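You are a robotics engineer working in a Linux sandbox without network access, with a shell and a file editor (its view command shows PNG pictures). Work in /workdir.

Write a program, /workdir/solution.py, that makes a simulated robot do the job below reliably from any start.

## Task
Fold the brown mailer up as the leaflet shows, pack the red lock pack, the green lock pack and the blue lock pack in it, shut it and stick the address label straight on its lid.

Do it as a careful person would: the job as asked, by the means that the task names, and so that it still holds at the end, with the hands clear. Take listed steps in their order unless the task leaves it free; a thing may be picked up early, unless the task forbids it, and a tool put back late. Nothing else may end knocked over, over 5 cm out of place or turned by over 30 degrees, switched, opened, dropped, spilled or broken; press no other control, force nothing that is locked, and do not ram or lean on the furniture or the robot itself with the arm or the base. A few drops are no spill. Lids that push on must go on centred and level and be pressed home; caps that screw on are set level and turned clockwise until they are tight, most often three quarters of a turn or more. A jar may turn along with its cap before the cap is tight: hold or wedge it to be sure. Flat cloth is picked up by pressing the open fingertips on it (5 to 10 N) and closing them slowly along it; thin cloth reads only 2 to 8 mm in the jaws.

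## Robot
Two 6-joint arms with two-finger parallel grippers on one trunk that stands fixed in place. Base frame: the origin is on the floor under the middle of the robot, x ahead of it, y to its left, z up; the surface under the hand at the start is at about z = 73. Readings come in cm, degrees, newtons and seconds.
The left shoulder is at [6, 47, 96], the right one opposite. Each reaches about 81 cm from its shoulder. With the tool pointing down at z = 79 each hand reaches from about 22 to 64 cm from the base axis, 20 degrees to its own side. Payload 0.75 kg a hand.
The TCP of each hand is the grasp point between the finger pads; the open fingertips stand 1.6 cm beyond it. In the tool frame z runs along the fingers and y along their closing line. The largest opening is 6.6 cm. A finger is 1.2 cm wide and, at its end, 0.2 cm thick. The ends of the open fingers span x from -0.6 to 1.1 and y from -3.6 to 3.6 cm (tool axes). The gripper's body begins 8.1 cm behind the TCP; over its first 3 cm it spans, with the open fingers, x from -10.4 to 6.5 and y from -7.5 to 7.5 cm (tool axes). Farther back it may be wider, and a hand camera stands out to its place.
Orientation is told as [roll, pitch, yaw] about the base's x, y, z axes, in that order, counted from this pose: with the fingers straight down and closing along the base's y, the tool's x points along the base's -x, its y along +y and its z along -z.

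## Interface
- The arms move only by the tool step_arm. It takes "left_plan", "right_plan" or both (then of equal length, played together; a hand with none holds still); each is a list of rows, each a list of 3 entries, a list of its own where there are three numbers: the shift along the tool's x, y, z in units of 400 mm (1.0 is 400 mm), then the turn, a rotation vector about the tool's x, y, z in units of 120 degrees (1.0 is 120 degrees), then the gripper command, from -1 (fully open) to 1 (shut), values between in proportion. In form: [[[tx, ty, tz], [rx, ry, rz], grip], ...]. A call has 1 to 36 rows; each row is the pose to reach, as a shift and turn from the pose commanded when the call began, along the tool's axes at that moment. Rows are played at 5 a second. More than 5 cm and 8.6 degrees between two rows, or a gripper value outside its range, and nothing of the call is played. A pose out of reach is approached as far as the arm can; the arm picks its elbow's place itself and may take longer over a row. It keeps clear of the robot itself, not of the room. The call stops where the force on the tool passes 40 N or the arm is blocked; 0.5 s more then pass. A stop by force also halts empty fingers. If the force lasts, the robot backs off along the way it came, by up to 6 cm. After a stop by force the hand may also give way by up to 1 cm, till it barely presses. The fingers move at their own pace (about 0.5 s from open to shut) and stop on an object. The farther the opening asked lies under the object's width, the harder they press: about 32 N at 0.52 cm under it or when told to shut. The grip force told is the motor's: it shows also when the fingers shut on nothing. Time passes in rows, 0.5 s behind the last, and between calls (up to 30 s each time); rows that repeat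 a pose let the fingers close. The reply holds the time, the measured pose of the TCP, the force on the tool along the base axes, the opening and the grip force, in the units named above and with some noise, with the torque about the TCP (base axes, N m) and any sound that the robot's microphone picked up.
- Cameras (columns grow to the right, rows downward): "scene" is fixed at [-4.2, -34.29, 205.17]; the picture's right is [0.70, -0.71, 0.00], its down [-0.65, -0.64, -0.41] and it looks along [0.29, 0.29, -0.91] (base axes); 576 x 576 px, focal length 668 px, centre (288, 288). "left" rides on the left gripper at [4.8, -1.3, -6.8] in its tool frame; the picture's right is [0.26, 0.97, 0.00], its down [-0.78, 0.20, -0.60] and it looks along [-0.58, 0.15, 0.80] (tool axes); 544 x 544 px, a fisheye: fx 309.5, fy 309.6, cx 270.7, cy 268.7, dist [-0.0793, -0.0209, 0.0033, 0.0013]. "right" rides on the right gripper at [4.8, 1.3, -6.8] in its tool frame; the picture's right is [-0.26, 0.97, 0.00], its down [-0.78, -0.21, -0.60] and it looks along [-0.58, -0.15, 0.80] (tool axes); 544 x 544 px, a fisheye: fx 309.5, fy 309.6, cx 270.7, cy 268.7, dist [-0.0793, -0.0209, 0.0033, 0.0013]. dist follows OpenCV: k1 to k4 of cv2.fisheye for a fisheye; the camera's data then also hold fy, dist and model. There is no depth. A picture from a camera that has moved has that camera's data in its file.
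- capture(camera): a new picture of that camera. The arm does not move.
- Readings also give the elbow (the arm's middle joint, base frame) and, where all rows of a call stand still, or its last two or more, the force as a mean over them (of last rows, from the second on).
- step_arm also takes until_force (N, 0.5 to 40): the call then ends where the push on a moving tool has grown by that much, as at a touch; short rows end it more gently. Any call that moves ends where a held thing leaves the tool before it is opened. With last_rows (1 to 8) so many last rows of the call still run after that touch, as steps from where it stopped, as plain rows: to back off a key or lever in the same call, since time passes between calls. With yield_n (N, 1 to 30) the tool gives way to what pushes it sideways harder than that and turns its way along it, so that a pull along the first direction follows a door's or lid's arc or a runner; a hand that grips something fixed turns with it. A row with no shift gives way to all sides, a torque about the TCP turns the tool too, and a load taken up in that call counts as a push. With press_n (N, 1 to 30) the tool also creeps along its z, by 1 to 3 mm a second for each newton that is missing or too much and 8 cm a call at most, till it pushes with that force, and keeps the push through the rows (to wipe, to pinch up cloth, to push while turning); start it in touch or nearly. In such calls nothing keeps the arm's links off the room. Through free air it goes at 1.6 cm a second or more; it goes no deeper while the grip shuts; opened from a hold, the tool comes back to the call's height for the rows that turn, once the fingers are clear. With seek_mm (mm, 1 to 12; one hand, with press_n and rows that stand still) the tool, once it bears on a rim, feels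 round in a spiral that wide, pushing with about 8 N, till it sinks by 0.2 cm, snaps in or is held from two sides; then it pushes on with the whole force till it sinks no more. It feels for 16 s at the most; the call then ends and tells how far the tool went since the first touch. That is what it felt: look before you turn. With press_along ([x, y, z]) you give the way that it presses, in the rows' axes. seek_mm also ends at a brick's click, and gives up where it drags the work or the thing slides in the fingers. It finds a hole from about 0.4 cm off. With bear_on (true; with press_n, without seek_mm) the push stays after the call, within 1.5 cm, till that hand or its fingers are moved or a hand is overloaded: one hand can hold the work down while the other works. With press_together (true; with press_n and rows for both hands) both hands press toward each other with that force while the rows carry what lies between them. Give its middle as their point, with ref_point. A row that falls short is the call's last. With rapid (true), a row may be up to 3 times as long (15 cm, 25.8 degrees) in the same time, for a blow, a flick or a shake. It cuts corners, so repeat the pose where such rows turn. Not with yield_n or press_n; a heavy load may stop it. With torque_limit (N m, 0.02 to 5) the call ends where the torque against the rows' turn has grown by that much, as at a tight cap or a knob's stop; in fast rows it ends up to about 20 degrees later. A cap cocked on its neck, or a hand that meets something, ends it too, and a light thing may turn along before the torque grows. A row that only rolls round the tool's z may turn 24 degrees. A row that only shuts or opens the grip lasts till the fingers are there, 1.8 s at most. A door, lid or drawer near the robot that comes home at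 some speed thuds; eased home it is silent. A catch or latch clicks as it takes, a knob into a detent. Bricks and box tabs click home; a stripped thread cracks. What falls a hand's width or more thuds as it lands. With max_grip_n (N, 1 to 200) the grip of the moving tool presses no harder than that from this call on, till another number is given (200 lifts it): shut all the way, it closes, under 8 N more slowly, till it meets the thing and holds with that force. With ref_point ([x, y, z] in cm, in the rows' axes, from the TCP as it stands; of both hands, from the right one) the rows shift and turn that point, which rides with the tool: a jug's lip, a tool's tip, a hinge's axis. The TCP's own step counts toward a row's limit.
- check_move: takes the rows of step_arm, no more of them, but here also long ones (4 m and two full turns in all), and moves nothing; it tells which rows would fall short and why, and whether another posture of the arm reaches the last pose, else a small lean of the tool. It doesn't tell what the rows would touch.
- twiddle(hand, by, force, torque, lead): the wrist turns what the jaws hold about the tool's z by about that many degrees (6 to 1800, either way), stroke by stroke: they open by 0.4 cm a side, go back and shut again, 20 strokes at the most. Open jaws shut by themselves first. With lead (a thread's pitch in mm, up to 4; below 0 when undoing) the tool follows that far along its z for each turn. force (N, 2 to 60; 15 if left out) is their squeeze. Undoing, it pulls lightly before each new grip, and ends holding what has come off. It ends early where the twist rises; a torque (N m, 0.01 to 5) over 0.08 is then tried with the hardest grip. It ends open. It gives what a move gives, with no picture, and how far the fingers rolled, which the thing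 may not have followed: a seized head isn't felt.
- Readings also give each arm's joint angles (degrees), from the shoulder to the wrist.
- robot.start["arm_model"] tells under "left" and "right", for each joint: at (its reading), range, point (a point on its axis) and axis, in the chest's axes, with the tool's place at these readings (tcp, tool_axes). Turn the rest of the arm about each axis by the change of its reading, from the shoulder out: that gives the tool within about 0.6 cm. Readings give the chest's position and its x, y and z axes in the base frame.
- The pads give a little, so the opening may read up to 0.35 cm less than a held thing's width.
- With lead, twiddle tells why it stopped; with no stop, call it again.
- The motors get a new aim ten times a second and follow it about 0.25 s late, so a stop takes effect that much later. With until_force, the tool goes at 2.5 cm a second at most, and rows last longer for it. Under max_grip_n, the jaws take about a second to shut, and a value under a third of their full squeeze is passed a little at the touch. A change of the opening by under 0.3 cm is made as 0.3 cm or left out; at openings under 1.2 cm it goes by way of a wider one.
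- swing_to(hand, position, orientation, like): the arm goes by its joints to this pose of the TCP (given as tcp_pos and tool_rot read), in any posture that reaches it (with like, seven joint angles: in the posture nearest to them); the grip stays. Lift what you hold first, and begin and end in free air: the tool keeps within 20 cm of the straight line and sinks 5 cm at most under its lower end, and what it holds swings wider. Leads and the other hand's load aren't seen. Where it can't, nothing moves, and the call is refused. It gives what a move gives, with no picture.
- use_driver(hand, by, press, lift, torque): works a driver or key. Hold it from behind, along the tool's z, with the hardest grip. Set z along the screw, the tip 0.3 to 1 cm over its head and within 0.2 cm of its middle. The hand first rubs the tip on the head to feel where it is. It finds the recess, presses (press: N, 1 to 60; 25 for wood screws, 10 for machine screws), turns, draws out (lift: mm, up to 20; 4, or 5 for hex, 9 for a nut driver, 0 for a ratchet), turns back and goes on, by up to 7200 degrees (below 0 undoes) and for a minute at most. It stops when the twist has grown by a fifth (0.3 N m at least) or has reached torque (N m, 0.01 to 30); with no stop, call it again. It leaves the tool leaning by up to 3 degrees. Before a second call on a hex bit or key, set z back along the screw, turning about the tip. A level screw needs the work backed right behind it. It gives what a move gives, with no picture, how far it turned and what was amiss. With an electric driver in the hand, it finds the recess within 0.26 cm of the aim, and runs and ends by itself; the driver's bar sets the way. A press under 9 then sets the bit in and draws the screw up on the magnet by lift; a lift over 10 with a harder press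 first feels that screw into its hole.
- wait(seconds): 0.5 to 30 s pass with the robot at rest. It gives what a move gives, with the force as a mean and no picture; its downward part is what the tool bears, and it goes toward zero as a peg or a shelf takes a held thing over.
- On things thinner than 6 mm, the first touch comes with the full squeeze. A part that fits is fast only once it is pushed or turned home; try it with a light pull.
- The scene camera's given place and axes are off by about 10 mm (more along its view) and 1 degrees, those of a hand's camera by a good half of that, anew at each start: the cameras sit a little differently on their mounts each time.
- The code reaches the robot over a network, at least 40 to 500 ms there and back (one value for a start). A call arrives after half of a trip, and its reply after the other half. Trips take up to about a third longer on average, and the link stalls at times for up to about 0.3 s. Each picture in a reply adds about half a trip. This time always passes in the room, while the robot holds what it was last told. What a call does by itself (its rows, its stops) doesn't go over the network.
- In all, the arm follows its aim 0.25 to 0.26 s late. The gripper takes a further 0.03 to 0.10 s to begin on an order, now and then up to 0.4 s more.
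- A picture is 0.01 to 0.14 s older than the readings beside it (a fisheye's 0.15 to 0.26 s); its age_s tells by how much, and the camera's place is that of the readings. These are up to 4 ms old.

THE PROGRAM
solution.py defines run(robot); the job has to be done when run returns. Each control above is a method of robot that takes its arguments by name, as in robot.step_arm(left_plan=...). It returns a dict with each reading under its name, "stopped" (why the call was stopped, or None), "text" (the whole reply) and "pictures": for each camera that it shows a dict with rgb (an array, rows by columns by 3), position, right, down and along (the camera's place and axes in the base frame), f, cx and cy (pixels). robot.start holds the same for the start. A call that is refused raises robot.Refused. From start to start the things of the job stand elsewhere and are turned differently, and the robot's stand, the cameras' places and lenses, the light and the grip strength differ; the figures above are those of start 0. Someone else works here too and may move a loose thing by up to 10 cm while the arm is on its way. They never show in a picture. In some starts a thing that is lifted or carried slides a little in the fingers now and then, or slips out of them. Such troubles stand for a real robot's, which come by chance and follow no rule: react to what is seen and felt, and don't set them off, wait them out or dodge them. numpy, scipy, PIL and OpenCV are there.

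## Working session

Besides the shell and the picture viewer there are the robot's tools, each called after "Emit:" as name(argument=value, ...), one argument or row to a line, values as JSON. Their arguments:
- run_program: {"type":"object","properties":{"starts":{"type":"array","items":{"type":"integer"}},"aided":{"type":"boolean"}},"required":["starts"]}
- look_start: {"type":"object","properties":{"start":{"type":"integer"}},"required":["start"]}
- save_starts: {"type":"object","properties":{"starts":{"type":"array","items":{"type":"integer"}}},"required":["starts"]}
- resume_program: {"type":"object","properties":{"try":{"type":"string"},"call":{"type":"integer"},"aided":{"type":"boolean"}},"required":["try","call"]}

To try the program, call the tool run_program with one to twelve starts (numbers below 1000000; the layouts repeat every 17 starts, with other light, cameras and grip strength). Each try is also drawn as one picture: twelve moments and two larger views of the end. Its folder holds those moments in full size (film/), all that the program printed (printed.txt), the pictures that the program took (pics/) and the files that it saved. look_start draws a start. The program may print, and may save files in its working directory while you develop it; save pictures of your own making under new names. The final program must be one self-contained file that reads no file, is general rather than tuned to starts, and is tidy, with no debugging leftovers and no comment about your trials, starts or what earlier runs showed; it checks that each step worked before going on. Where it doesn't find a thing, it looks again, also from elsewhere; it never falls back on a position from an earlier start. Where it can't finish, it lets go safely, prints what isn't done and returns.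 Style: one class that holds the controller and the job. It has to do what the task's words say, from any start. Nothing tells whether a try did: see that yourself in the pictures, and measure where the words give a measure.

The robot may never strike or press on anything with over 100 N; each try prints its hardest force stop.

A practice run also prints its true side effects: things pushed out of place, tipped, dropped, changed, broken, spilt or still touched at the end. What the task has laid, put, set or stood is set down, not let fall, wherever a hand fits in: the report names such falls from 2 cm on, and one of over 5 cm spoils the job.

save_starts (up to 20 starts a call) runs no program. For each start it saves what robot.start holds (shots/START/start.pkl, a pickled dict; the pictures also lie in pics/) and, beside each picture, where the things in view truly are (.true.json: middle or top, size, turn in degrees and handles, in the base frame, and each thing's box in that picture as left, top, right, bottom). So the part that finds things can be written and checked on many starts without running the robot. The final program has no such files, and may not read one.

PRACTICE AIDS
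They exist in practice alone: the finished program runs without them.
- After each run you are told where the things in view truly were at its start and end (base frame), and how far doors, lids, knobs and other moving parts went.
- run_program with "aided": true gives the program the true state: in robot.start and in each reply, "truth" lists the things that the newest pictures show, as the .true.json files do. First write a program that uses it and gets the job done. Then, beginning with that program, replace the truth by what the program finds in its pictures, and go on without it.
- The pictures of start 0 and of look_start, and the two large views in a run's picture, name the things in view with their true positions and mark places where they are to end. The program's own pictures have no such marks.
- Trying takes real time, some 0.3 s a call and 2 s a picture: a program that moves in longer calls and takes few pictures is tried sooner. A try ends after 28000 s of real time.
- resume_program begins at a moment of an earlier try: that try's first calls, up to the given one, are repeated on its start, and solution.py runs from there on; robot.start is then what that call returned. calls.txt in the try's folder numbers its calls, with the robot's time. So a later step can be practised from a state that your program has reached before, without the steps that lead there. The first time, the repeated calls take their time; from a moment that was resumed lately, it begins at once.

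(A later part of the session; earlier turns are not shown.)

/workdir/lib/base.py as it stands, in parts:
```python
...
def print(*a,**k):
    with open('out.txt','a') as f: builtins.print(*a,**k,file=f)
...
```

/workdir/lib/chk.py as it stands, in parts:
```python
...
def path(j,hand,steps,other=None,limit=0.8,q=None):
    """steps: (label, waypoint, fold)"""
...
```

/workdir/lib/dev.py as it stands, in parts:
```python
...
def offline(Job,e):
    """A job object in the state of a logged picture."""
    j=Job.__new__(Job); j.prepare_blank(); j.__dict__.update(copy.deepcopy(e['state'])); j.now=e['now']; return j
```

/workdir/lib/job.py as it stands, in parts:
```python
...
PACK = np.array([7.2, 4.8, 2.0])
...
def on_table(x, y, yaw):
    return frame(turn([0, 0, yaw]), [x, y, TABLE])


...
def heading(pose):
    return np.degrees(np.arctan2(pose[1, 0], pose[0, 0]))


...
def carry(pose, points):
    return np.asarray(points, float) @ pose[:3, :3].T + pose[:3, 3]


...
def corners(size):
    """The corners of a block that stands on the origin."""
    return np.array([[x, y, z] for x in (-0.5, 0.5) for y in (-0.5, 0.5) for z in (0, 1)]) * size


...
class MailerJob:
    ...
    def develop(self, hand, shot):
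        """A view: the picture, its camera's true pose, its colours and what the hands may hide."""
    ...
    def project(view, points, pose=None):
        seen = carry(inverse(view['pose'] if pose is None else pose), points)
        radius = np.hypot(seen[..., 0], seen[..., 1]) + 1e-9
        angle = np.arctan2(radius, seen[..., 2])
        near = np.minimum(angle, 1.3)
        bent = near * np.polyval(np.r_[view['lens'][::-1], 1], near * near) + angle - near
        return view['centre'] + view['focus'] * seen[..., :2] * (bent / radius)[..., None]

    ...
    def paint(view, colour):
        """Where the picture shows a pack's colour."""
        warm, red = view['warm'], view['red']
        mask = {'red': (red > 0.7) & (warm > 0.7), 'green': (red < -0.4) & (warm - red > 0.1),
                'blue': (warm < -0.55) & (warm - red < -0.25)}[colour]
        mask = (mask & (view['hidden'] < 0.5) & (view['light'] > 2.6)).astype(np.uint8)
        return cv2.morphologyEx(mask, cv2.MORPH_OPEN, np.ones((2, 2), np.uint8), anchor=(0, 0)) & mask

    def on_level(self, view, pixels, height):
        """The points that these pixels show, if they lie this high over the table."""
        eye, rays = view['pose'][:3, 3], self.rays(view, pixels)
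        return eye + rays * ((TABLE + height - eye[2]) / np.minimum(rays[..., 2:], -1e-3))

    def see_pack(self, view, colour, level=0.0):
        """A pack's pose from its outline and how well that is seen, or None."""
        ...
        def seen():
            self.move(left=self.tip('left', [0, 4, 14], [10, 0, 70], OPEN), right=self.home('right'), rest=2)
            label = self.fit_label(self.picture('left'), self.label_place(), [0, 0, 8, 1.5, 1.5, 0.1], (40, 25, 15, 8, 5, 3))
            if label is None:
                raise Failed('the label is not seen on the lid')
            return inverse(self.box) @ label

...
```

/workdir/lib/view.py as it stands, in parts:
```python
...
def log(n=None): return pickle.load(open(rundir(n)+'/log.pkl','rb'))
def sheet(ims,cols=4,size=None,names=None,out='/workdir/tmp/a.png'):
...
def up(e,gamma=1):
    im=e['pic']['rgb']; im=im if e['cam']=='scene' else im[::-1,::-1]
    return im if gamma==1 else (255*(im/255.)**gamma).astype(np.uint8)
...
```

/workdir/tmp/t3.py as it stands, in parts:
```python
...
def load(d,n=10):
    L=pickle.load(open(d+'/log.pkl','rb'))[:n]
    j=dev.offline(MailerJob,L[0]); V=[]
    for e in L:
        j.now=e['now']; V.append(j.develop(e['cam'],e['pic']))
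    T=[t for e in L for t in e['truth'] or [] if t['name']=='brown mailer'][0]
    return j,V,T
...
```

```bash
cd /workdir && ls runs/095_start7 runs/095_start7/film | head -40; sed -n 1,40p runs/095_start7/out.txt | cut -c1-250; sed -n 18,45p runs/095_start7/calls.txt | cut -c1-200
```

```text
runs/095_start7:
calls.txt
film
film.png
log.pkl
marks.pkl
out.txt
pics
printed.txt
solution.py
trace.pkl

runs/095_start7/film:
00_0s.png
01_27s.png
02_69s.png
03_92s.png
04_120s.png
05_178s.png
06_227s.png
07_320s.png
08_405s.png
09_508s.png
10_693s.png
11_696s.png
   calibrated [ 0.3  0.1 -0.6  0.9 -0.1  0.1  0.2 -0.2] [1.  1.3 1.4 0.9 1.3 1.1 1.4 0.8 1.1 0.7] {'left': array([-0.16,  0.41, -0.43, -0.89, -0.3 , -0.52]), 'right': array([ 1.13,  0.42, -0.34, -2.39, -2.51,  0.34])} {'left': array([-0.16,  0.42, -0
== survey @22 t=28.1 11:54
   !34 [47.1] heard: thud
   ?43 {'l leaflet': 0.2}
  look22 [31.2 -5.2] 38.0 err [ 0.7 -0.1  1. ] good 386/421
== clear_table @75 t=114.4 11:56
  look24 [28.   0.1] 4.8 err [ 0.6 -0.   0.8] good 340/357
  look26 [27.8  1. ] -0.3 err [ 0.5 -0.1  0.7] good 338/364
   roll 38 True 5.56
  look28 [28.   0.7] -1.2 err [ 0.5 -0.1  0.8] good 338/364 Lwing 15/17 back 0/None
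   clamp right [0.28 0.31] 0.2 [np.float64(0.28), np.float64(0.33)] [-7.0, -8.2, 24.9] [0.06, -0.85, -0.16]
  pic29 : Lwing 26, Rinner 2, Rtop 3, Router 2, lid 6, Rback ear -2, Rfront ear 2 | box 27.4 0.8 75.0 -2.0 tilt 8
  look31 [28.   0.8] -0.6 err [ 0.6 -0.1  0.4] good 500/534 back 37/None Lwing 17/19 lid 1/None
== raise_lid @115 t=205.4 11:58
  look33 [36.7  1.1] 0.6 err [0.8 0.  0.6] good 454/641
  look35 [37.4  1.1] 1.1 err [0.8 0.1 1.1] good 461/642
   roll 40 False 4.67
  look37 [37.8  1.2] 1.2 err [0.6 0.  1.2] good 525/642 front 7/None back 31/None
   roll 40 True 6.11
  look39 [38.4  0.8] -2.5 err [ 0.7 -0.   0.5] good 517/624 front 19/None back 29/None
   r tip [-10.05   2.96   3.59] miss [-1.31  0.35 -0.39] F [ 0.  9. -6.] w 3.05
  pic40 : front 47, back 32, Rfront ear 1, Louter 1, Ltop 1, lid -1, Lwing 19 | box 37.8 0.7 73.1 -3.0 tilt 0
   front 146 10.0 [-10.4, -10.1, 9.5]
   front 156 4.5 [-12.9, -11.1, 14.3]
   front 160 1.1 [-12.6, -12.5, 17.0]
  pic41 : front 152, back 32, Rfront ear -50, Lfront ear -50, Ltop 1 | box 37.8 0.8 73.1 -3.0 tilt 0
  look43 [38.5  0.8] -2.2 err [ 0.7 -0.   0.8] good 634/698 front 91/None back 30/None Lfront ear -28/-26 Rfront ear -27/-26
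== fold_front @169 t=355.3 12:01
   clamp right [0.27 0.28] 0.1 [np.float64(0.26), np.float64(0.29)] [-8.7, -7.4, 25.6] [0.06, -0.15, -0.04]
   ?175 {'l leaflet': 0.6}
   l tip [ 5.82  7.3  12.43] miss [ 0.35  0.29 -0.01] F [-8.  4.  2.] w 0.21
  pic44 : Lwing 7, Router 1, lid 5, Rfront ear -26, back 87 | box 37.6 0.8 73.3 -2.0 tilt 1
   bear 8 1.01 [-4.2, 9.7, 24.8]
   bear 12 0.67 [-4.2, 6.9, 24.4]
   bear 16 0.4 [-1.4, 6.9, 26.2]
   bear 19.2 0.15 [-4.4, 6.5, 26.2]
   bear 20.4 -0.02 [-3.8, 6.0, 26.7]
   bear 20.4 -0.3 [-2.0, 3.2, 26.5]
   bear 17.9 -0.31 [1.5, 1.6, 9.7]
  pic45 : Lwing 5, lid -52, Lback ear -51, Lfront ear -26, Rback ear -51 | box 37.9 0.7 73.1 -3.0 tilt 0
18 23.2 s step_arm
19 23.3 s capture
20 26.9 s step_arm
21 26.9 s capture
22 28.1 s wait
23 34.6 s step_arm
24 34.7 s capture
25 35.8 s step_arm
26 36.6 s step_arm
27 37.4 s step_arm
28 38.4 s step_arm
29 39.8 s step_arm
30 40.8 s step_arm
31 43.3 s step_arm
32 44.1 s step_arm
33 45.3 s step_arm
34 47.1 s step_arm
35 48.3 s step_arm
36 52.5 s step_arm
37 52.6 s capture
38 53.6 s step_arm
39 54.6 s step_arm
40 56.0 s step_arm
41 56.8 s step_arm
42 59.8 s step_arm
43 61.0 s step_arm
44 62.8 s step_arm
45 64.0 s step_arm
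```

```bash
cd /workdir && cat > tmp/e1.py <<'E'
import sys; sys.path.insert(0,'/workdir/lib')
import view,pickle,numpy as np
np.set_printoptions(precision=2,suppress=True,linewidth=200)
from job import *
for r in sys.argv[1:]:
    L=view.log(r); print('##',r,len(L))
    for i,e in enumerate(L[:24]):
        T={t['name'].split()[0]:t for t in e['truth'] or [] if 'pack' in t['name']}
        if i>=9: print(i,e['cam'],e['now']['clock'],{k:(t['centre'],t['yaw'],t['tilt']) for k,t in T.items()},'|',{k:(*p[:3,3].round(1).tolist(),round(heading(p))) for k,p in e['state']['packs'].items()})
E
python3 tmp/e1.py 95_7 95_8 95_15 | cut -c1-330
```

```text
## 95_7 79
9 right 15.0 {'red': ([28.2, 18.0, 74.0], -102.0, 0), 'green': ([46.4, 23.3, 74.0], -79.0, 0), 'blue': ([50.7, 10.7, 74.3], -58.0, 0)} | {}
10 left 21.1 {'red': ([28.2, 18.0, 74.0], -102.0, 0), 'green': ([46.4, 23.3, 74.0], -79.0, 0), 'blue': ([50.7, 10.7, 74.3], -58.0, 0)} | {}
11 left 23.2 {'red': ([28.2, 18.0, 74.0], -102.0, 0), 'green': ([46.4, 23.3, 74.0], -79.0, 0), 'blue': ([50.7, 10.7, 74.3], -58.0, 0)} | {'green': (46.8, 23.5, 73.0, 11)}
12 right 26.9 {'red': ([28.2, 18.0, 74.0], -102.0, 0), 'green': ([46.4, 23.3, 74.0], -79.0, 0), 'blue': ([50.7, 10.7, 74.3], -58.0, 0)} | {'green': (46.8, 23.5, 73.0, 11), 'red': (31.4, 29.4, 73.0, 5), 'blue': (51.2, 10.8, 73.0, 33)}
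13 left 34.6 {'red': ([28.2, 18.0, 74.0], -102.0, 0), 'green': ([46.4, 23.3, 74.0], -79.0, 0), 'blue': ([50.7, 10.7, 74.3], -58.0, 0)} | {'green': (46.8, 23.5, 73.0, 11), 'red': (31.4, 29.4, 73.0, 5), 'blue': (51.2, 10.8, 73.0, 33)}
14 left 52.5 {'red': ([28.2, 18.0, 74.0], -102.0, 0), 'green': ([46.4, 23.3, 74.0], -79.0, 0), 'blue': ([54.8, 60.4, 1.0], -16.0, 0)} | {'green': (46.8, 23.5, 73.0, 11), 'red': (31.4, 29.4, 73.0, 5), 'blue': (57.1, 29.4, 73.0, 90)}
15 left 68.7 {'red': ([28.2, 18.0, 74.0], -102.0, 0), 'green': ([55.7, 21.1, 74.0], 0.0, 0), 'blue': ([54.8, 60.4, 1.0], -16.0, 0)} | {'green': (56.1, 21.4, 73.0, 90), 'red': (31.4, 29.4, 73.0, 5), 'blue': (57.1, 29.4, 73.0, 90)}
16 left 77.8 {'red': ([28.2, 18.0, 74.0], -102.0, 0), 'green': ([55.7, 21.1, 74.0], 0.0, 0), 'blue': ([54.8, 60.4, 1.0], -16.0, 0)} | {'green': (56.1, 21.4, 73.0, 90), 'red': (22.3, 31.7, 73.0, -84), 'blue': (57.1, 29.4, 73.0, 90)}
17 left 79.7 {'red': ([28.2, 18.0, 74.0], -102.0, 0), 'green': ([55.7, 21.1, 74.0], 0.0, 0), 'blue': ([54.8, 60.4, 1.0], -16.0, 0)} | {'green': (56.1, 21.4, 73.0, 90), 'red': (22.3, 31.7, 73.0, -84), 'blue': (57.1, 29.4, 73.0, 90)}
18 left 82.6 {'red': ([28.2, 18.0, 74.0], -102.0, 0), 'green': ([55.7, 21.1, 74.0], 0.0, 0), 'blue': ([54.8, 60.4, 1.0], -16.0, 0)} | {'green': (56.1, 21.4, 73.0, 90), 'red': (31.4, 29.3, 73.0, 5), 'blue': (57.1, 29.4, 73.0, 90)}
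19 left 91.9 {'red': ([28.2, 18.0, 74.0], -102.0, 0), 'green': ([55.7, 21.1, 74.0], 0.0, 0), 'blue': ([54.8, 60.4, 1.0], -16.0, 0)} | {'green': (56.1, 21.4, 73.0, 90), 'red': (22.4, 31.6, 73.0, -84), 'blue': (57.1, 29.4, 73.0, 90)}
20 left 94.0 {'red': ([28.2, 18.0, 74.0], -102.0, 0), 'green': ([55.7, 21.1, 74.0], 0.0, 0), 'blue': ([54.8, 60.4, 1.0], -16.0, 0)} | {'green': (56.1, 21.4, 73.0, 90), 'red': (28.6, 18.1, 73.0, -11), 'blue': (57.1, 29.4, 73.0, 90)}
21 left 112.9 {'red': ([55.7, 21.0, 76.0], 0.0, 0), 'green': ([55.7, 21.1, 74.0], 0.0, 0), 'blue': ([54.8, 60.4, 1.0], -16.0, 0)} | {'green': (56.1, 21.4, 73.0, 90), 'red': (56.1, 21.4, 75.0, 90), 'blue': (57.1, 29.4, 73.0, 90)}
22 right 112.9 {'red': ([55.7, 21.0, 76.0], 0.0, 0), 'green': ([55.7, 21.1, 74.0], 0.0, 0), 'blue': ([54.8, 60.4, 1.0], -16.0, 0)} | {'green': (56.1, 21.4, 73.0, 90), 'red': (56.1, 21.4, 75.0, 90), 'blue': (57.1, 29.4, 73.0, 90)}
23 left 129.3 {'red': ([55.7, 21.0, 76.0], 0.0, 0), 'green': ([55.7, 21.1, 74.0], 0.0, 0), 'blue': ([54.8, 60.4, 1.0], -16.0, 0)} | {'green': (56.1, 21.4, 73.0, 90), 'red': (56.1, 21.4, 75.0, 90), 'blue': (57.1, 29.4, 73.0, 90)}
## 95_8 21
9 right 15.3 {'red': ([31.5, 23.4, 74.0], -171.0, 0), 'green': ([64.4, 24.0, 74.0], 76.0, 0), 'blue': ([48.1, 14.5, 74.0], -61.0, 0)} | {}
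10 left 21.4 {'red': ([31.5, 23.4, 74.0], -171.0, 0), 'green': ([64.4, 24.0, 74.0], 76.0, 0), 'blue': ([48.1, 14.5, 74.0], -61.0, 0)} | {}
11 left 23.4 {'red': ([31.5, 23.4, 74.0], -171.0, 0), 'green': ([64.4, 24.0, 74.0], 76.0, 0), 'blue': ([48.1, 14.5, 74.0], -61.0, 0)} | {'red': (31.6, 23.2, 73.0, -82)}
12 left 25.9 {'red': ([31.5, 23.4, 74.0], -171.0, 0), 'green': ([64.4, 24.0, 74.0], 76.0, 0), 'blue': ([48.1, 14.5, 74.0], -61.0, 0)} | {'red': (31.6, 23.2, 73.0, -82), 'blue': (48.5, 14.3, 73.0, 29)}
13 left 29.4 {'red': ([31.5, 23.4, 74.0], -171.0, 0), 'green': ([64.4, 24.0, 74.0], 76.0, 0), 'blue': ([48.1, 14.5, 74.0], -61.0, 0)} | {'red': (31.6, 23.2, 73.0, -82), 'blue': (48.5, 14.3, 73.0, 29)}
14 left 33.2 {'red': ([31.5, 23.4, 74.0], -171.0, 0), 'green': ([64.4, 24.0, 74.0], 76.0, 0), 'blue': ([48.1, 14.5, 74.0], -61.0, 0)} | {'red': (31.6, 23.2, 73.0, -82), 'blue': (48.5, 14.3, 73.0, 29)}
15 scene 33.2 {'red': ([31.5, 23.4, 74.0], -171.0, 0), 'green': ([64.4, 24.0, 74.0], 76.0, 0), 'blue': ([48.1, 14.5, 74.0], -61.0, 0)} | {'red': (31.6, 23.2, 73.0, -82), 'blue': (48.5, 14.3, 73.0, 29)}
16 left 33.2 {'red': ([31.5, 23.4, 74.0], -171.0, 0), 'green': ([64.4, 24.0, 74.0], 76.0, 0), 'blue': ([48.1, 14.5, 74.0], -61.0, 0)} | {'red': (31.6, 23.2, 73.0, -82), 'blue': (48.5, 14.3, 73.0, 29)}
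17 right 33.2 {'red': ([31.5, 23.4, 74.0], -171.0, 0), 'green': ([64.4, 24.0, 74.0], 76.0, 0), 'blue': ([48.1, 14.5, 74.0], -61.0, 0)} | {'red': (31.6, 23.2, 73.0, -82), 'blue': (48.5, 14.3, 73.0, 29)}
18 scene 39.3 {'red': ([31.5, 23.4, 74.0], -171.0, 0), 'green': ([64.4, 24.0, 74.0], 76.0, 0), 'blue': ([48.1, 14.5, 74.0], -61.0, 0)} | {'red': (31.6, 23.2, 73.0, -82), 'blue': (48.5, 14.3, 73.0, 29)}
19 left 39.3 {'red': ([31.5, 23.4, 74.0], -171.0, 0), 'green': ([64.4, 24.0, 74.0], 76.0, 0), 'blue': ([48.1, 14.5, 74.0], -61.0, 0)} | {'red': (31.6, 23.2, 73.0, -82), 'blue': (48.5, 14.3, 73.0, 29)}
20 right 39.3 {'red': ([31.5, 23.4, 74.0], -171.0, 0), 'green': ([64.4, 24.0, 74.0], 76.0, 0), 'blue': ([48.1, 14.5, 74.0], -61.0, 0)} | {'red': (31.6, 23.2, 73.0, -82), 'blue': (48.5, 14.3, 73.0, 29)}
## 95_15 30
9 right 20.2 {'red': ([26.6, 17.4, 74.2], 4.0, 3), 'green': ([45.6, 18.6, 74.0], 179.0, 0), 'blue': ([56.3, 17.9, 74.0], 160.0, 0)} | {}
10 left 27.5 {'red': ([26.6, 17.4, 74.2], 4.0, 3), 'green': ([45.6, 18.6, 74.0], 179.0, 0), 'blue': ([56.3, 17.9, 74.0], 160.0, 0)} | {}
11 right 31.9 {'red': ([26.6, 17.4, 74.2], 4.0, 3), 'green': ([45.6, 18.6, 74.0], 179.0, 0), 'blue': ([56.3, 17.9, 74.0], 160.0, 0)} | {'red': (26.4, 17.2, 73.0, 93), 'green': (45.6, 18.3, 73.0, 90), 'blue': (56.4, 17.8, 73.0, 73)}
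12 left 38.8 {'red': ([26.6, 17.4, 74.2], 4.0, 3), 'green': ([45.6, 18.6, 74.0], 179.0, 0), 'blue': ([56.3, 17.9, 74.0], 160.0, 0)} | {'red': (26.4, 17.2, 73.0, 93), 'green': (45.6, 18.3, 73.0, 90), 'blue': (56.4, 17.8, 73.0, 73)}
13 left 64.8 {'red': ([33.0, 17.1, 74.2], -7.0, 3), 'green': ([56.1, 17.8, 76.0], 163.0, 0), 'blue': ([56.3, 17.9, 74.0], 160.0, 0)} | {'red': (26.4, 17.2, 73.0, 93), 'green': (56.4, 17.8, 75.0, 73), 'blue': (56.4, 17.8, 73.0, 73)}
14 left 69.9 {'red': ([33.0, 17.1, 74.2], -7.0, 3), 'green': ([56.1, 17.8, 76.0], 163.0, 0), 'blue': ([56.3, 17.9, 74.0], 160.0, 0)} | {'red': (33.1, 16.9, 73.0, 83), 'green': (56.4, 17.8, 75.0, 73), 'blue': (56.4, 17.8, 73.0, 73)}
15 left 75.0 {'red': ([33.0, 17.1, 74.2], -7.0, 3), 'green': ([56.1, 17.8, 76.0], 163.0, 0), 'blue': ([56.3, 17.9, 74.0], 160.0, 0)} | {'red': (33.1, 16.9, 73.0, 83), 'green': (56.4, 17.8, 75.0, 73), 'blue': (56.4, 17.8, 73.0, 73)}
16 left 80.2 {'red': ([33.0, 17.1, 74.2], -7.0, 3), 'green': ([56.1, 17.8, 76.0], 163.0, 0), 'blue': ([56.3, 17.9, 74.0], 160.0, 0)} | {'red': (33.0, 16.9, 73.0, 83), 'green': (56.4, 17.8, 75.0, 73), 'blue': (56.4, 17.8, 73.0, 73)}
17 left 85.2 {'red': ([33.0, 17.1, 74.2], -7.0, 3), 'green': ([56.1, 17.8, 76.0], 163.0, 0), 'blue': ([56.3, 17.9, 74.0], 160.0, 0)} | {'red': (33.0, 16.9, 73.0, 83), 'green': (56.4, 17.8, 75.0, 73), 'blue': (56.4, 17.8, 73.0, 73)}
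18 left 90.5 {'red': ([33.0, 17.1, 74.2], -7.0, 3), 'green': ([56.1, 17.8, 76.0], 163.0, 0), 'blue': ([56.3, 17.9, 74.0], 160.0, 0)} | {'red': (33.0, 16.9, 73.0, 83), 'green': (56.4, 17.8, 75.0, 73), 'blue': (56.4, 17.8, 73.0, 73)}
19 left 95.7 {'red': ([33.0, 17.1, 74.2], -7.0, 3), 'green': ([56.1, 17.8, 76.0], 163.0, 0), 'blue': ([56.3, 17.9, 74.0], 160.0, 0)} | {'red': (33.0, 16.9, 73.0, 83), 'green': (56.4, 17.8, 75.0, 73), 'blue': (56.4, 17.8, 73.0, 73)}
20 left 100.7 {'red': ([33.0, 17.1, 74.2], -7.0, 3), 'green': ([56.1, 17.8, 76.0], 163.0, 0), 'blue': ([56.3, 17.9, 74.0], 160.0, 0)} | {'red': (33.0, 16.9, 73.0, 83), 'green': (56.4, 17.8, 75.0, 73), 'blue': (56.4, 17.8, 73.0, 73)}
21 left 105.8 {'red': ([33.0, 17.1, 74.2], -7.0, 3), 'green': ([56.1, 17.8, 76.0], 163.0, 0), 'blue': ([56.3, 17.9, 74.0], 160.0, 0)} | {'red': (33.0, 16.9, 73.0, 83), 'green': (56.4, 17.8, 75.0, 73), 'blue': (56.4, 17.8, 73.0, 73)}
22 left 111.1 {'red': ([33.0, 17.1, 74.2], -7.0, 3), 'green': ([56.1, 17.8, 76.0], 163.0, 0), 'blue': ([56.3, 17.9, 74.0], 160.0, 0)} | {'red': (33.0, 16.9, 73.0, 83), 'green': (56.4, 17.8, 75.0, 73), 'blue': (56.4, 17.8, 73.0, 73)}
23 left 116.2 {'red': ([33.0, 17.1, 74.2], -7.0, 3), 'green': ([56.1, 17.8, 76.0], 163.0, 0), 'blue': ([56.3, 17.9, 74.0], 160.0, 0)} | {'red': (33.0, 16.9, 73.0, 83), 'green': (56.4, 17.8, 75.0, 73), 'blue': (56.4, 17.8, 73.0, 73)}
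```

```bash
cd /workdir && python3 lib/view.py 95_7 "[10,12,13,14,15,16]" 3 500
```

```text
(no output)
```

View /workdir/tmp/a.png

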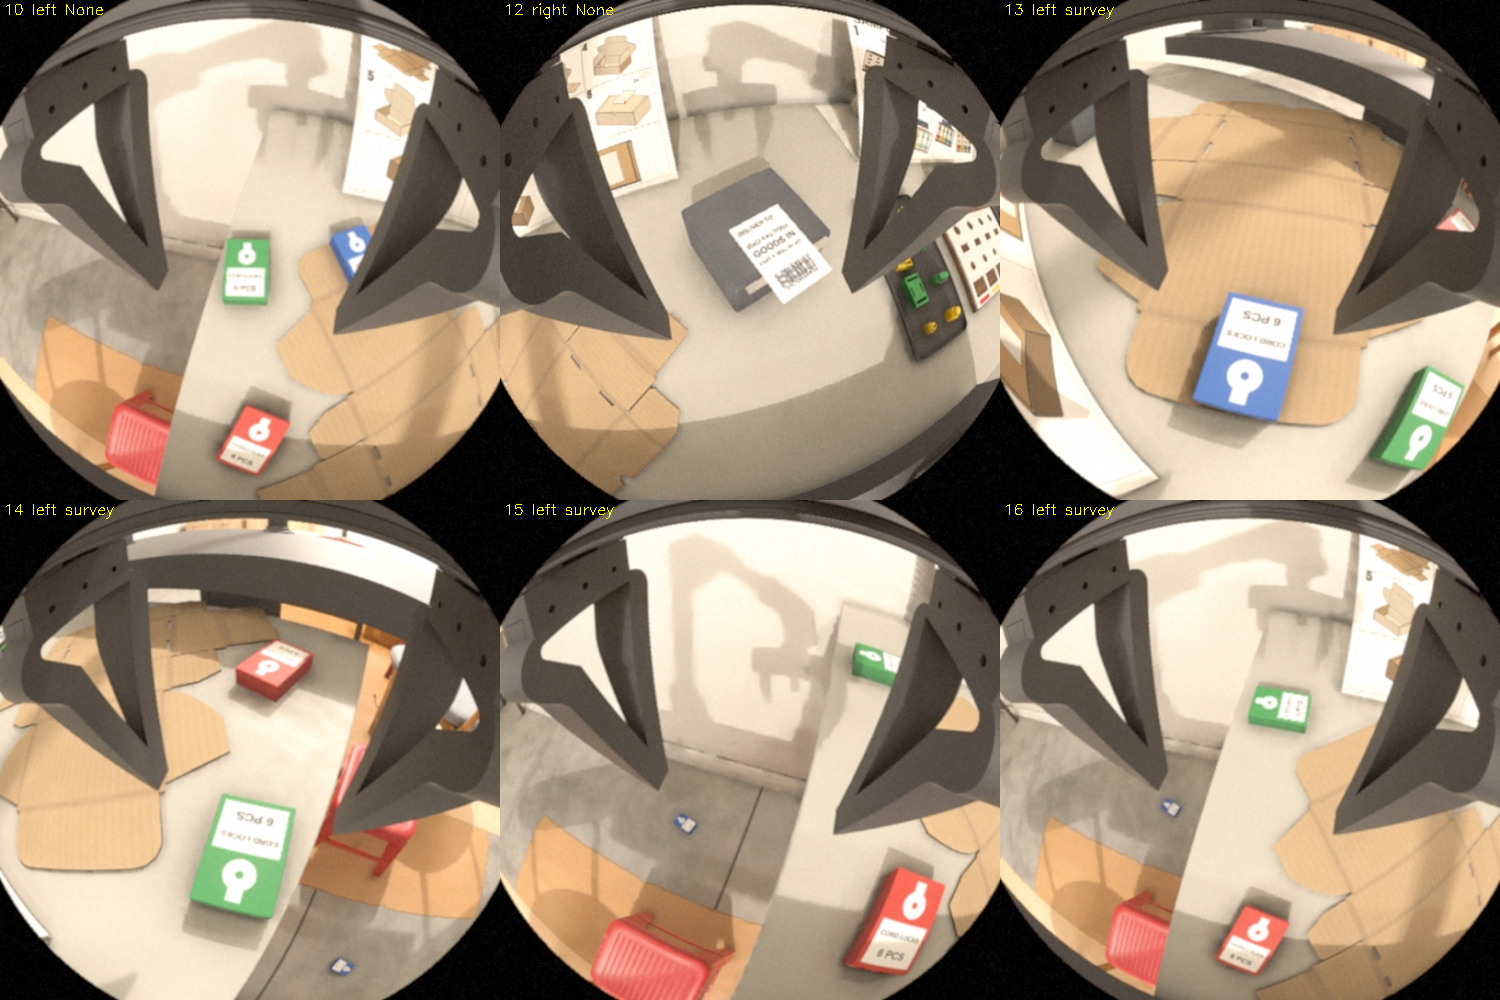

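```bash
cd /workdir && python3 - <<'E'
import sys; sys.path.insert(0,'lib')
import view
A=view.log('95_8'); B=view.log('95_15')
view.sheet([view.up(e,0.75) for e in (A[10],A[11],A[13],B[13],B[14],B[15])],3,480,names=['8:10','8:11','8:13','15:13','15:14','15:15'])
E
```

```text
(no output)
```

View /workdir/tmp/a.png

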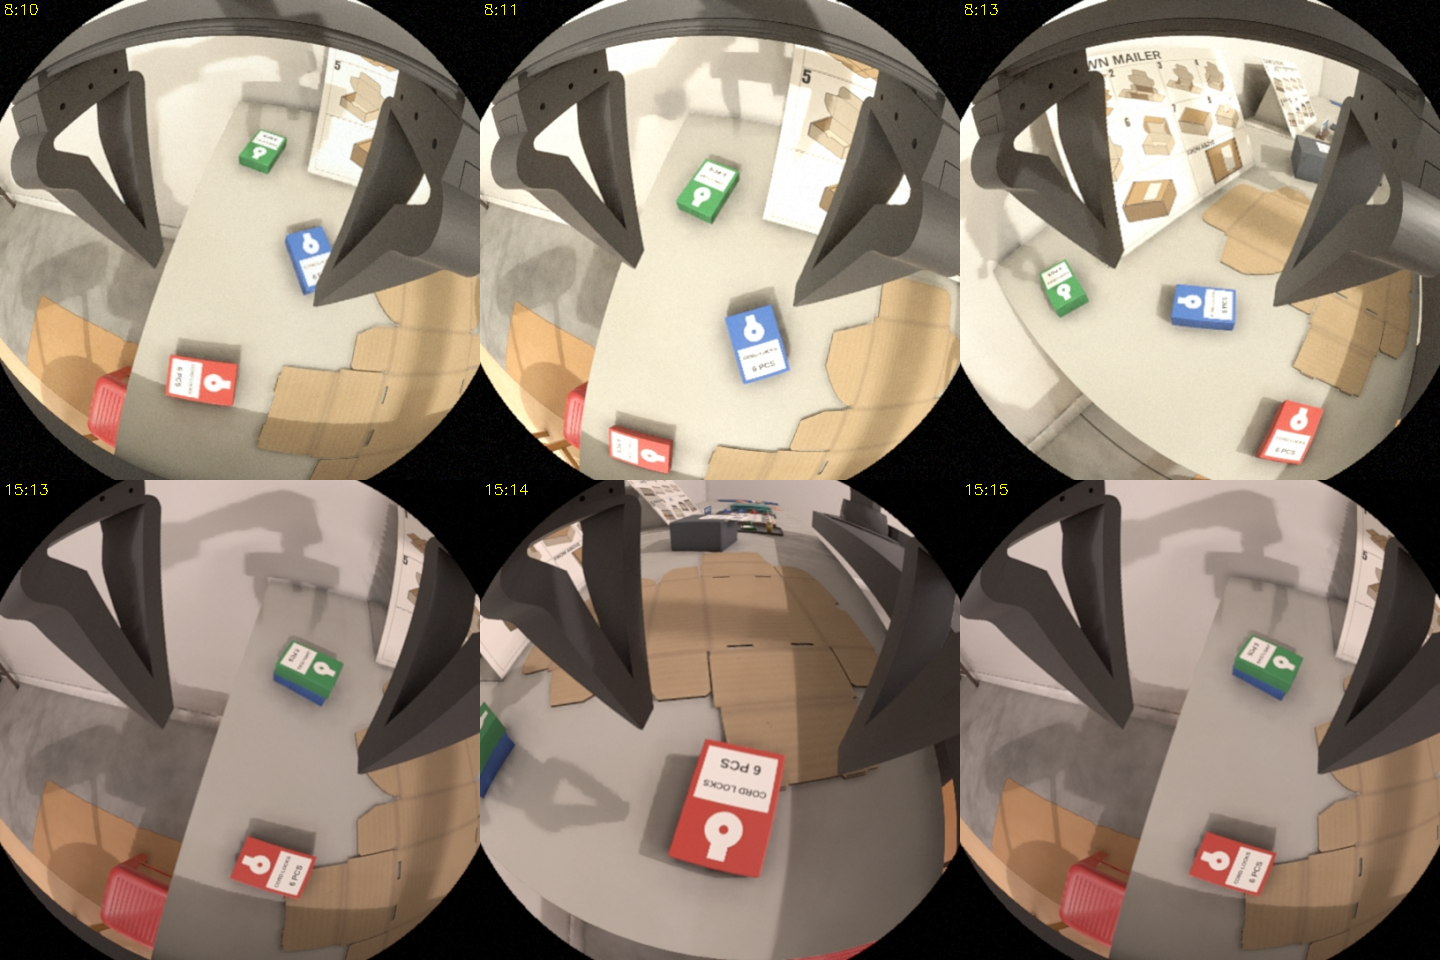

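```bash
cd /workdir && cat > tmp/e2.py <<'E'
import sys; sys.path.insert(0,'/workdir/lib')
import view,pickle,glob,numpy as np,dev,job
from job import *
from multiprocessing import Pool
job.say=lambda *a:None
def one(d):
    try: L=pickle.load(open(d+'/log.pkl','rb'))
    except Exception: return []
    out=[]
    for i,e in enumerate(L):
        if e['cam']!='left' or i<10 or not e['truth'] or 'mount_error' not in e['state'] or 'grey' not in e['state'] or 'left' not in e['state']['grey']: continue
        if e['tag'] not in (None,'survey','fold_right_side'): continue
        out.append((d[-14:],i,e))
    return out
if __name__=='__main__':
    ds=[d for d in sorted(glob.glob('/workdir/runs/*')) if int(d.split('/')[-1][:3])>=84]
    R=sum(Pool(8).map(one,ds),[])
    print(len(R),sorted({r[0] for r in R}))
    pickle.dump(R,open('/workdir/tmp/packset.pkl','wb'))
E
python3 tmp/e2.py; nproc; free -g | head -2
cat > tmp/e3.py <<'E'
import sys; sys.path.insert(0,'/workdir/lib')
import view,pickle,glob,numpy as np,dev,job
from job import *
np.set_printoptions(precision=2,suppress=True,linewidth=200)
job.say=lambda *a:None
R=pickle.load(open('/workdir/tmp/packset.pkl','rb')); seen=set()
for name,i,e in R:
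    s=name.split('start')[1]
    if s in seen or i!=10: continue
    seen.add(s); j=dev.offline(MailerJob,e); v=j.develop('left',e['pic']); row=[]
    for t in e['truth']:
        if 'pack' not in t['name']: continue
        P=on_table(*t['centre'][:2],t['yaw']+90); P[2,3]=t['centre'][2]-1
        m=np.zeros((544,544),np.uint8); cv2.fillConvexPoly(m,cv2.convexHull(j.project(v,carry(P,corners(PACK*[.9,.9,1]))).astype(np.int32)),1); m=(m>0)&(v['hidden']<.5)
        if m.sum()<200: continue
        c=t['name'].split()[0]; key={'red':v['red'],'green':-v['red'],'blue':-v['warm']}[c][m]; top=key>np.percentile(key,65)
        row.append(f"{c[0]} w{np.median(v['warm'][m][top]):5.2f} r{np.median(v['red'][m][top]):5.2f}")
    card=(v['card']>0.8)&(v['hidden']<.5)&(j.on_level(v,np.argwhere(np.ones((544,544)))[:,::-1],0)[:,1].reshape(544,544)<15)
    print(s,j.grey['left'],*sorted(row),'card w',np.percentile(v['warm'][card],[50,95]),'r',np.percentile(v['red'][card],[50,95]))
E
python3 tmp/e3.py
```

```text
201 ['ns/091_start13', 'ns/091_start21', 'ns/094_start18', 'ns/094_start20', 'ns/094_start24', 'ns/094_start27', 'ns/094_start28', 'ns/094_start30', 'ns/095_start11', 'ns/095_start14', 'ns/095_start15', 'ns/095_start19', 'ns/095_start22', 'ns/095_start23', 'ns/095_start26', 'ns/095_start29', 'uns/091_start1', 'uns/093_start1', 'uns/095_start1', 'uns/095_start3', 'uns/095_start7', 'uns/095_start8']
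2
               total        used        free      shared  buff/cache   available
Mem:               3           0           1           0           1           3
1 [0.23 0.08] b w-1.11 r-0.46 g w-0.25 r-0.72 r w 1.18 r 1.08 card w [0.39 0.48] r [0.16 0.2 ]
13 [0.26 0.11] b w-1.00 r-0.40 g w-0.23 r-0.67 r w 1.16 r 1.04 card w [0.39 0.48] r [0.15 0.2 ]
21 [0.24 0.1 ] b w-1.05 r-0.41 g w-0.26 r-0.71 r w 1.04 r 0.99 card w [0.4  0.47] r [0.17 0.19]
18 [0.21 0.1 ] b w-1.08 r-0.45 g w-0.27 r-0.72 r w 1.07 r 1.01 card w [0.38 0.48] r [0.15 0.2 ]
20 [0.21 0.06] b w-1.10 r-0.46 g w-0.20 r-0.62 r w 1.09 r 1.00 card w [0.4  0.48] r [0.16 0.2 ]
24 [0.18 0.04] b w-1.19 r-0.51 g w-0.30 r-0.75 r w 1.01 r 0.98 card w [0.39 0.47] r [0.17 0.19]
27 [0.23 0.09] b w-1.09 r-0.44 g w-0.27 r-0.76 r w 1.00 r 0.96 card w [0.4  0.46] r [0.17 0.19]
28 [0.19 0.06] b w-1.07 r-0.42 g w-0.26 r-0.71 r w 1.22 r 1.13 card w [0.39 0.48] r [0.17 0.2 ]
30 [0.22 0.09] b w-1.04 r-0.42 g w-0.23 r-0.69 r w 1.21 r 1.07 card w [0.41 0.49] r [0.16 0.2 ]
11 [0.19 0.05] b w-1.07 r-0.42 g w-0.25 r-0.69 r w 1.19 r 1.11 card w [0.38 0.46] r [0.16 0.19]
14 [0.31 0.15] b w-1.05 r-0.42 g w-0.22 r-0.67 card w [0.4  0.49] r [0.16 0.2 ]
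15 [0.21 0.12] b w-1.16 r-0.47 g w-0.31 r-0.80 r w 1.01 r 0.98 card w [0.41 0.48] r [0.18 0.2 ]
19 [0.16 0.05] b w-1.05 r-0.43 g w-0.27 r-0.74 r w 1.09 r 1.03 card w [0.4  0.47] r [0.16 0.19]
22 [0.24 0.09] b w-1.06 r-0.44 g w-0.25 r-0.71 r w 1.05 r 0.97 card w [0.37 0.48] r [0.15 0.2 ]
23 [0.31 0.14] b w-1.11 r-0.45 g w-0.24 r-0.72 r w 1.13 r 1.04 card w [0.41 0.5 ] r [0.16 0.2 ]
26 [0.14 0.04] b w-1.03 r-0.41 g w-0.28 r-0.77 r w 1.10 r 1.02 card w [0.38 0.47] r [0.15 0.19]
29 [0.24 0.08] b w-1.14 r-0.47 g w-0.29 r-0.75 r w 1.07 r 1.02 card w [0.4  0.47] r [0.17 0.19]
3 [0.17 0.05] b w-1.15 r-0.48 g w-0.25 r-0.65 r w 1.12 r 1.06 card w [0.4  0.47] r [0.17 0.2 ]
7 [0.25 0.1 ] b w-1.08 r-0.45 g w-0.22 r-0.64 r w 0.91 r 0.86 card w [0.37 0.48] r [0.15 0.2 ]
8 [0.2  0.05] b w-1.03 r-0.42 g w-0.23 r-0.70 r w 1.01 r 0.93 card w [0.39 0.48] r [0.16 0.2 ]
```

```bash
cd /workdir && cat > tmp/e4.py <<'E'
import sys; sys.path.insert(0,'/workdir/lib')
import view,pickle,glob,numpy as np,dev,job
from job import *
np.set_printoptions(precision=2,suppress=True,linewidth=200)
job.say=lambda *a:None
ims=[]
for r,i,c in (('95_8',10,'green'),('95_8',11,'green'),('95_15',14,'red')):
    e=view.log(r)[i]; j=dev.offline(MailerJob,e); v=j.develop('left',e['pic']); m=j.paint(v,c)
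    im=e['pic']['rgb'].copy(); im[v['hidden']>.5]//=2; im[m>0]=(255,0,255)
    f=j.fit_pack
    def g(view_,px,mid,level):
        o=f(view_,px,mid,level); print(r,i,len(px),mid,o[0][:3,3],heading(o[0]),o[1]); cv2.polylines(im,[cv2.convexHull(j.project(v,carry(o[0],corners(PACK))).astype(np.int32))],True,(0,255,255),1); return o
    j.fit_pack=g; j.see_pack(v,c); ims.append(im[::-1,::-1])
view.sheet(ims,3,544)
E
python3 tmp/e4.py
```

```text
95_8 10 767 [62.84 24.2  74.5 ] [65.4  24.16 73.  ] 173.04466018436264 0.0
95_8 11 1315 [63.18 24.02 74.5 ] [65.2  24.17 73.  ] -11.290168656895583 0.0
95_15 14 6277 [33.2  18.48 74.5 ] [32.2  18.84 73.  ] 89.15199540672096 0.0
95_15 14 215 [34.19 13.2  74.5 ] [33.79 16.11 73.  ] 10.227701935501392 0.0
```

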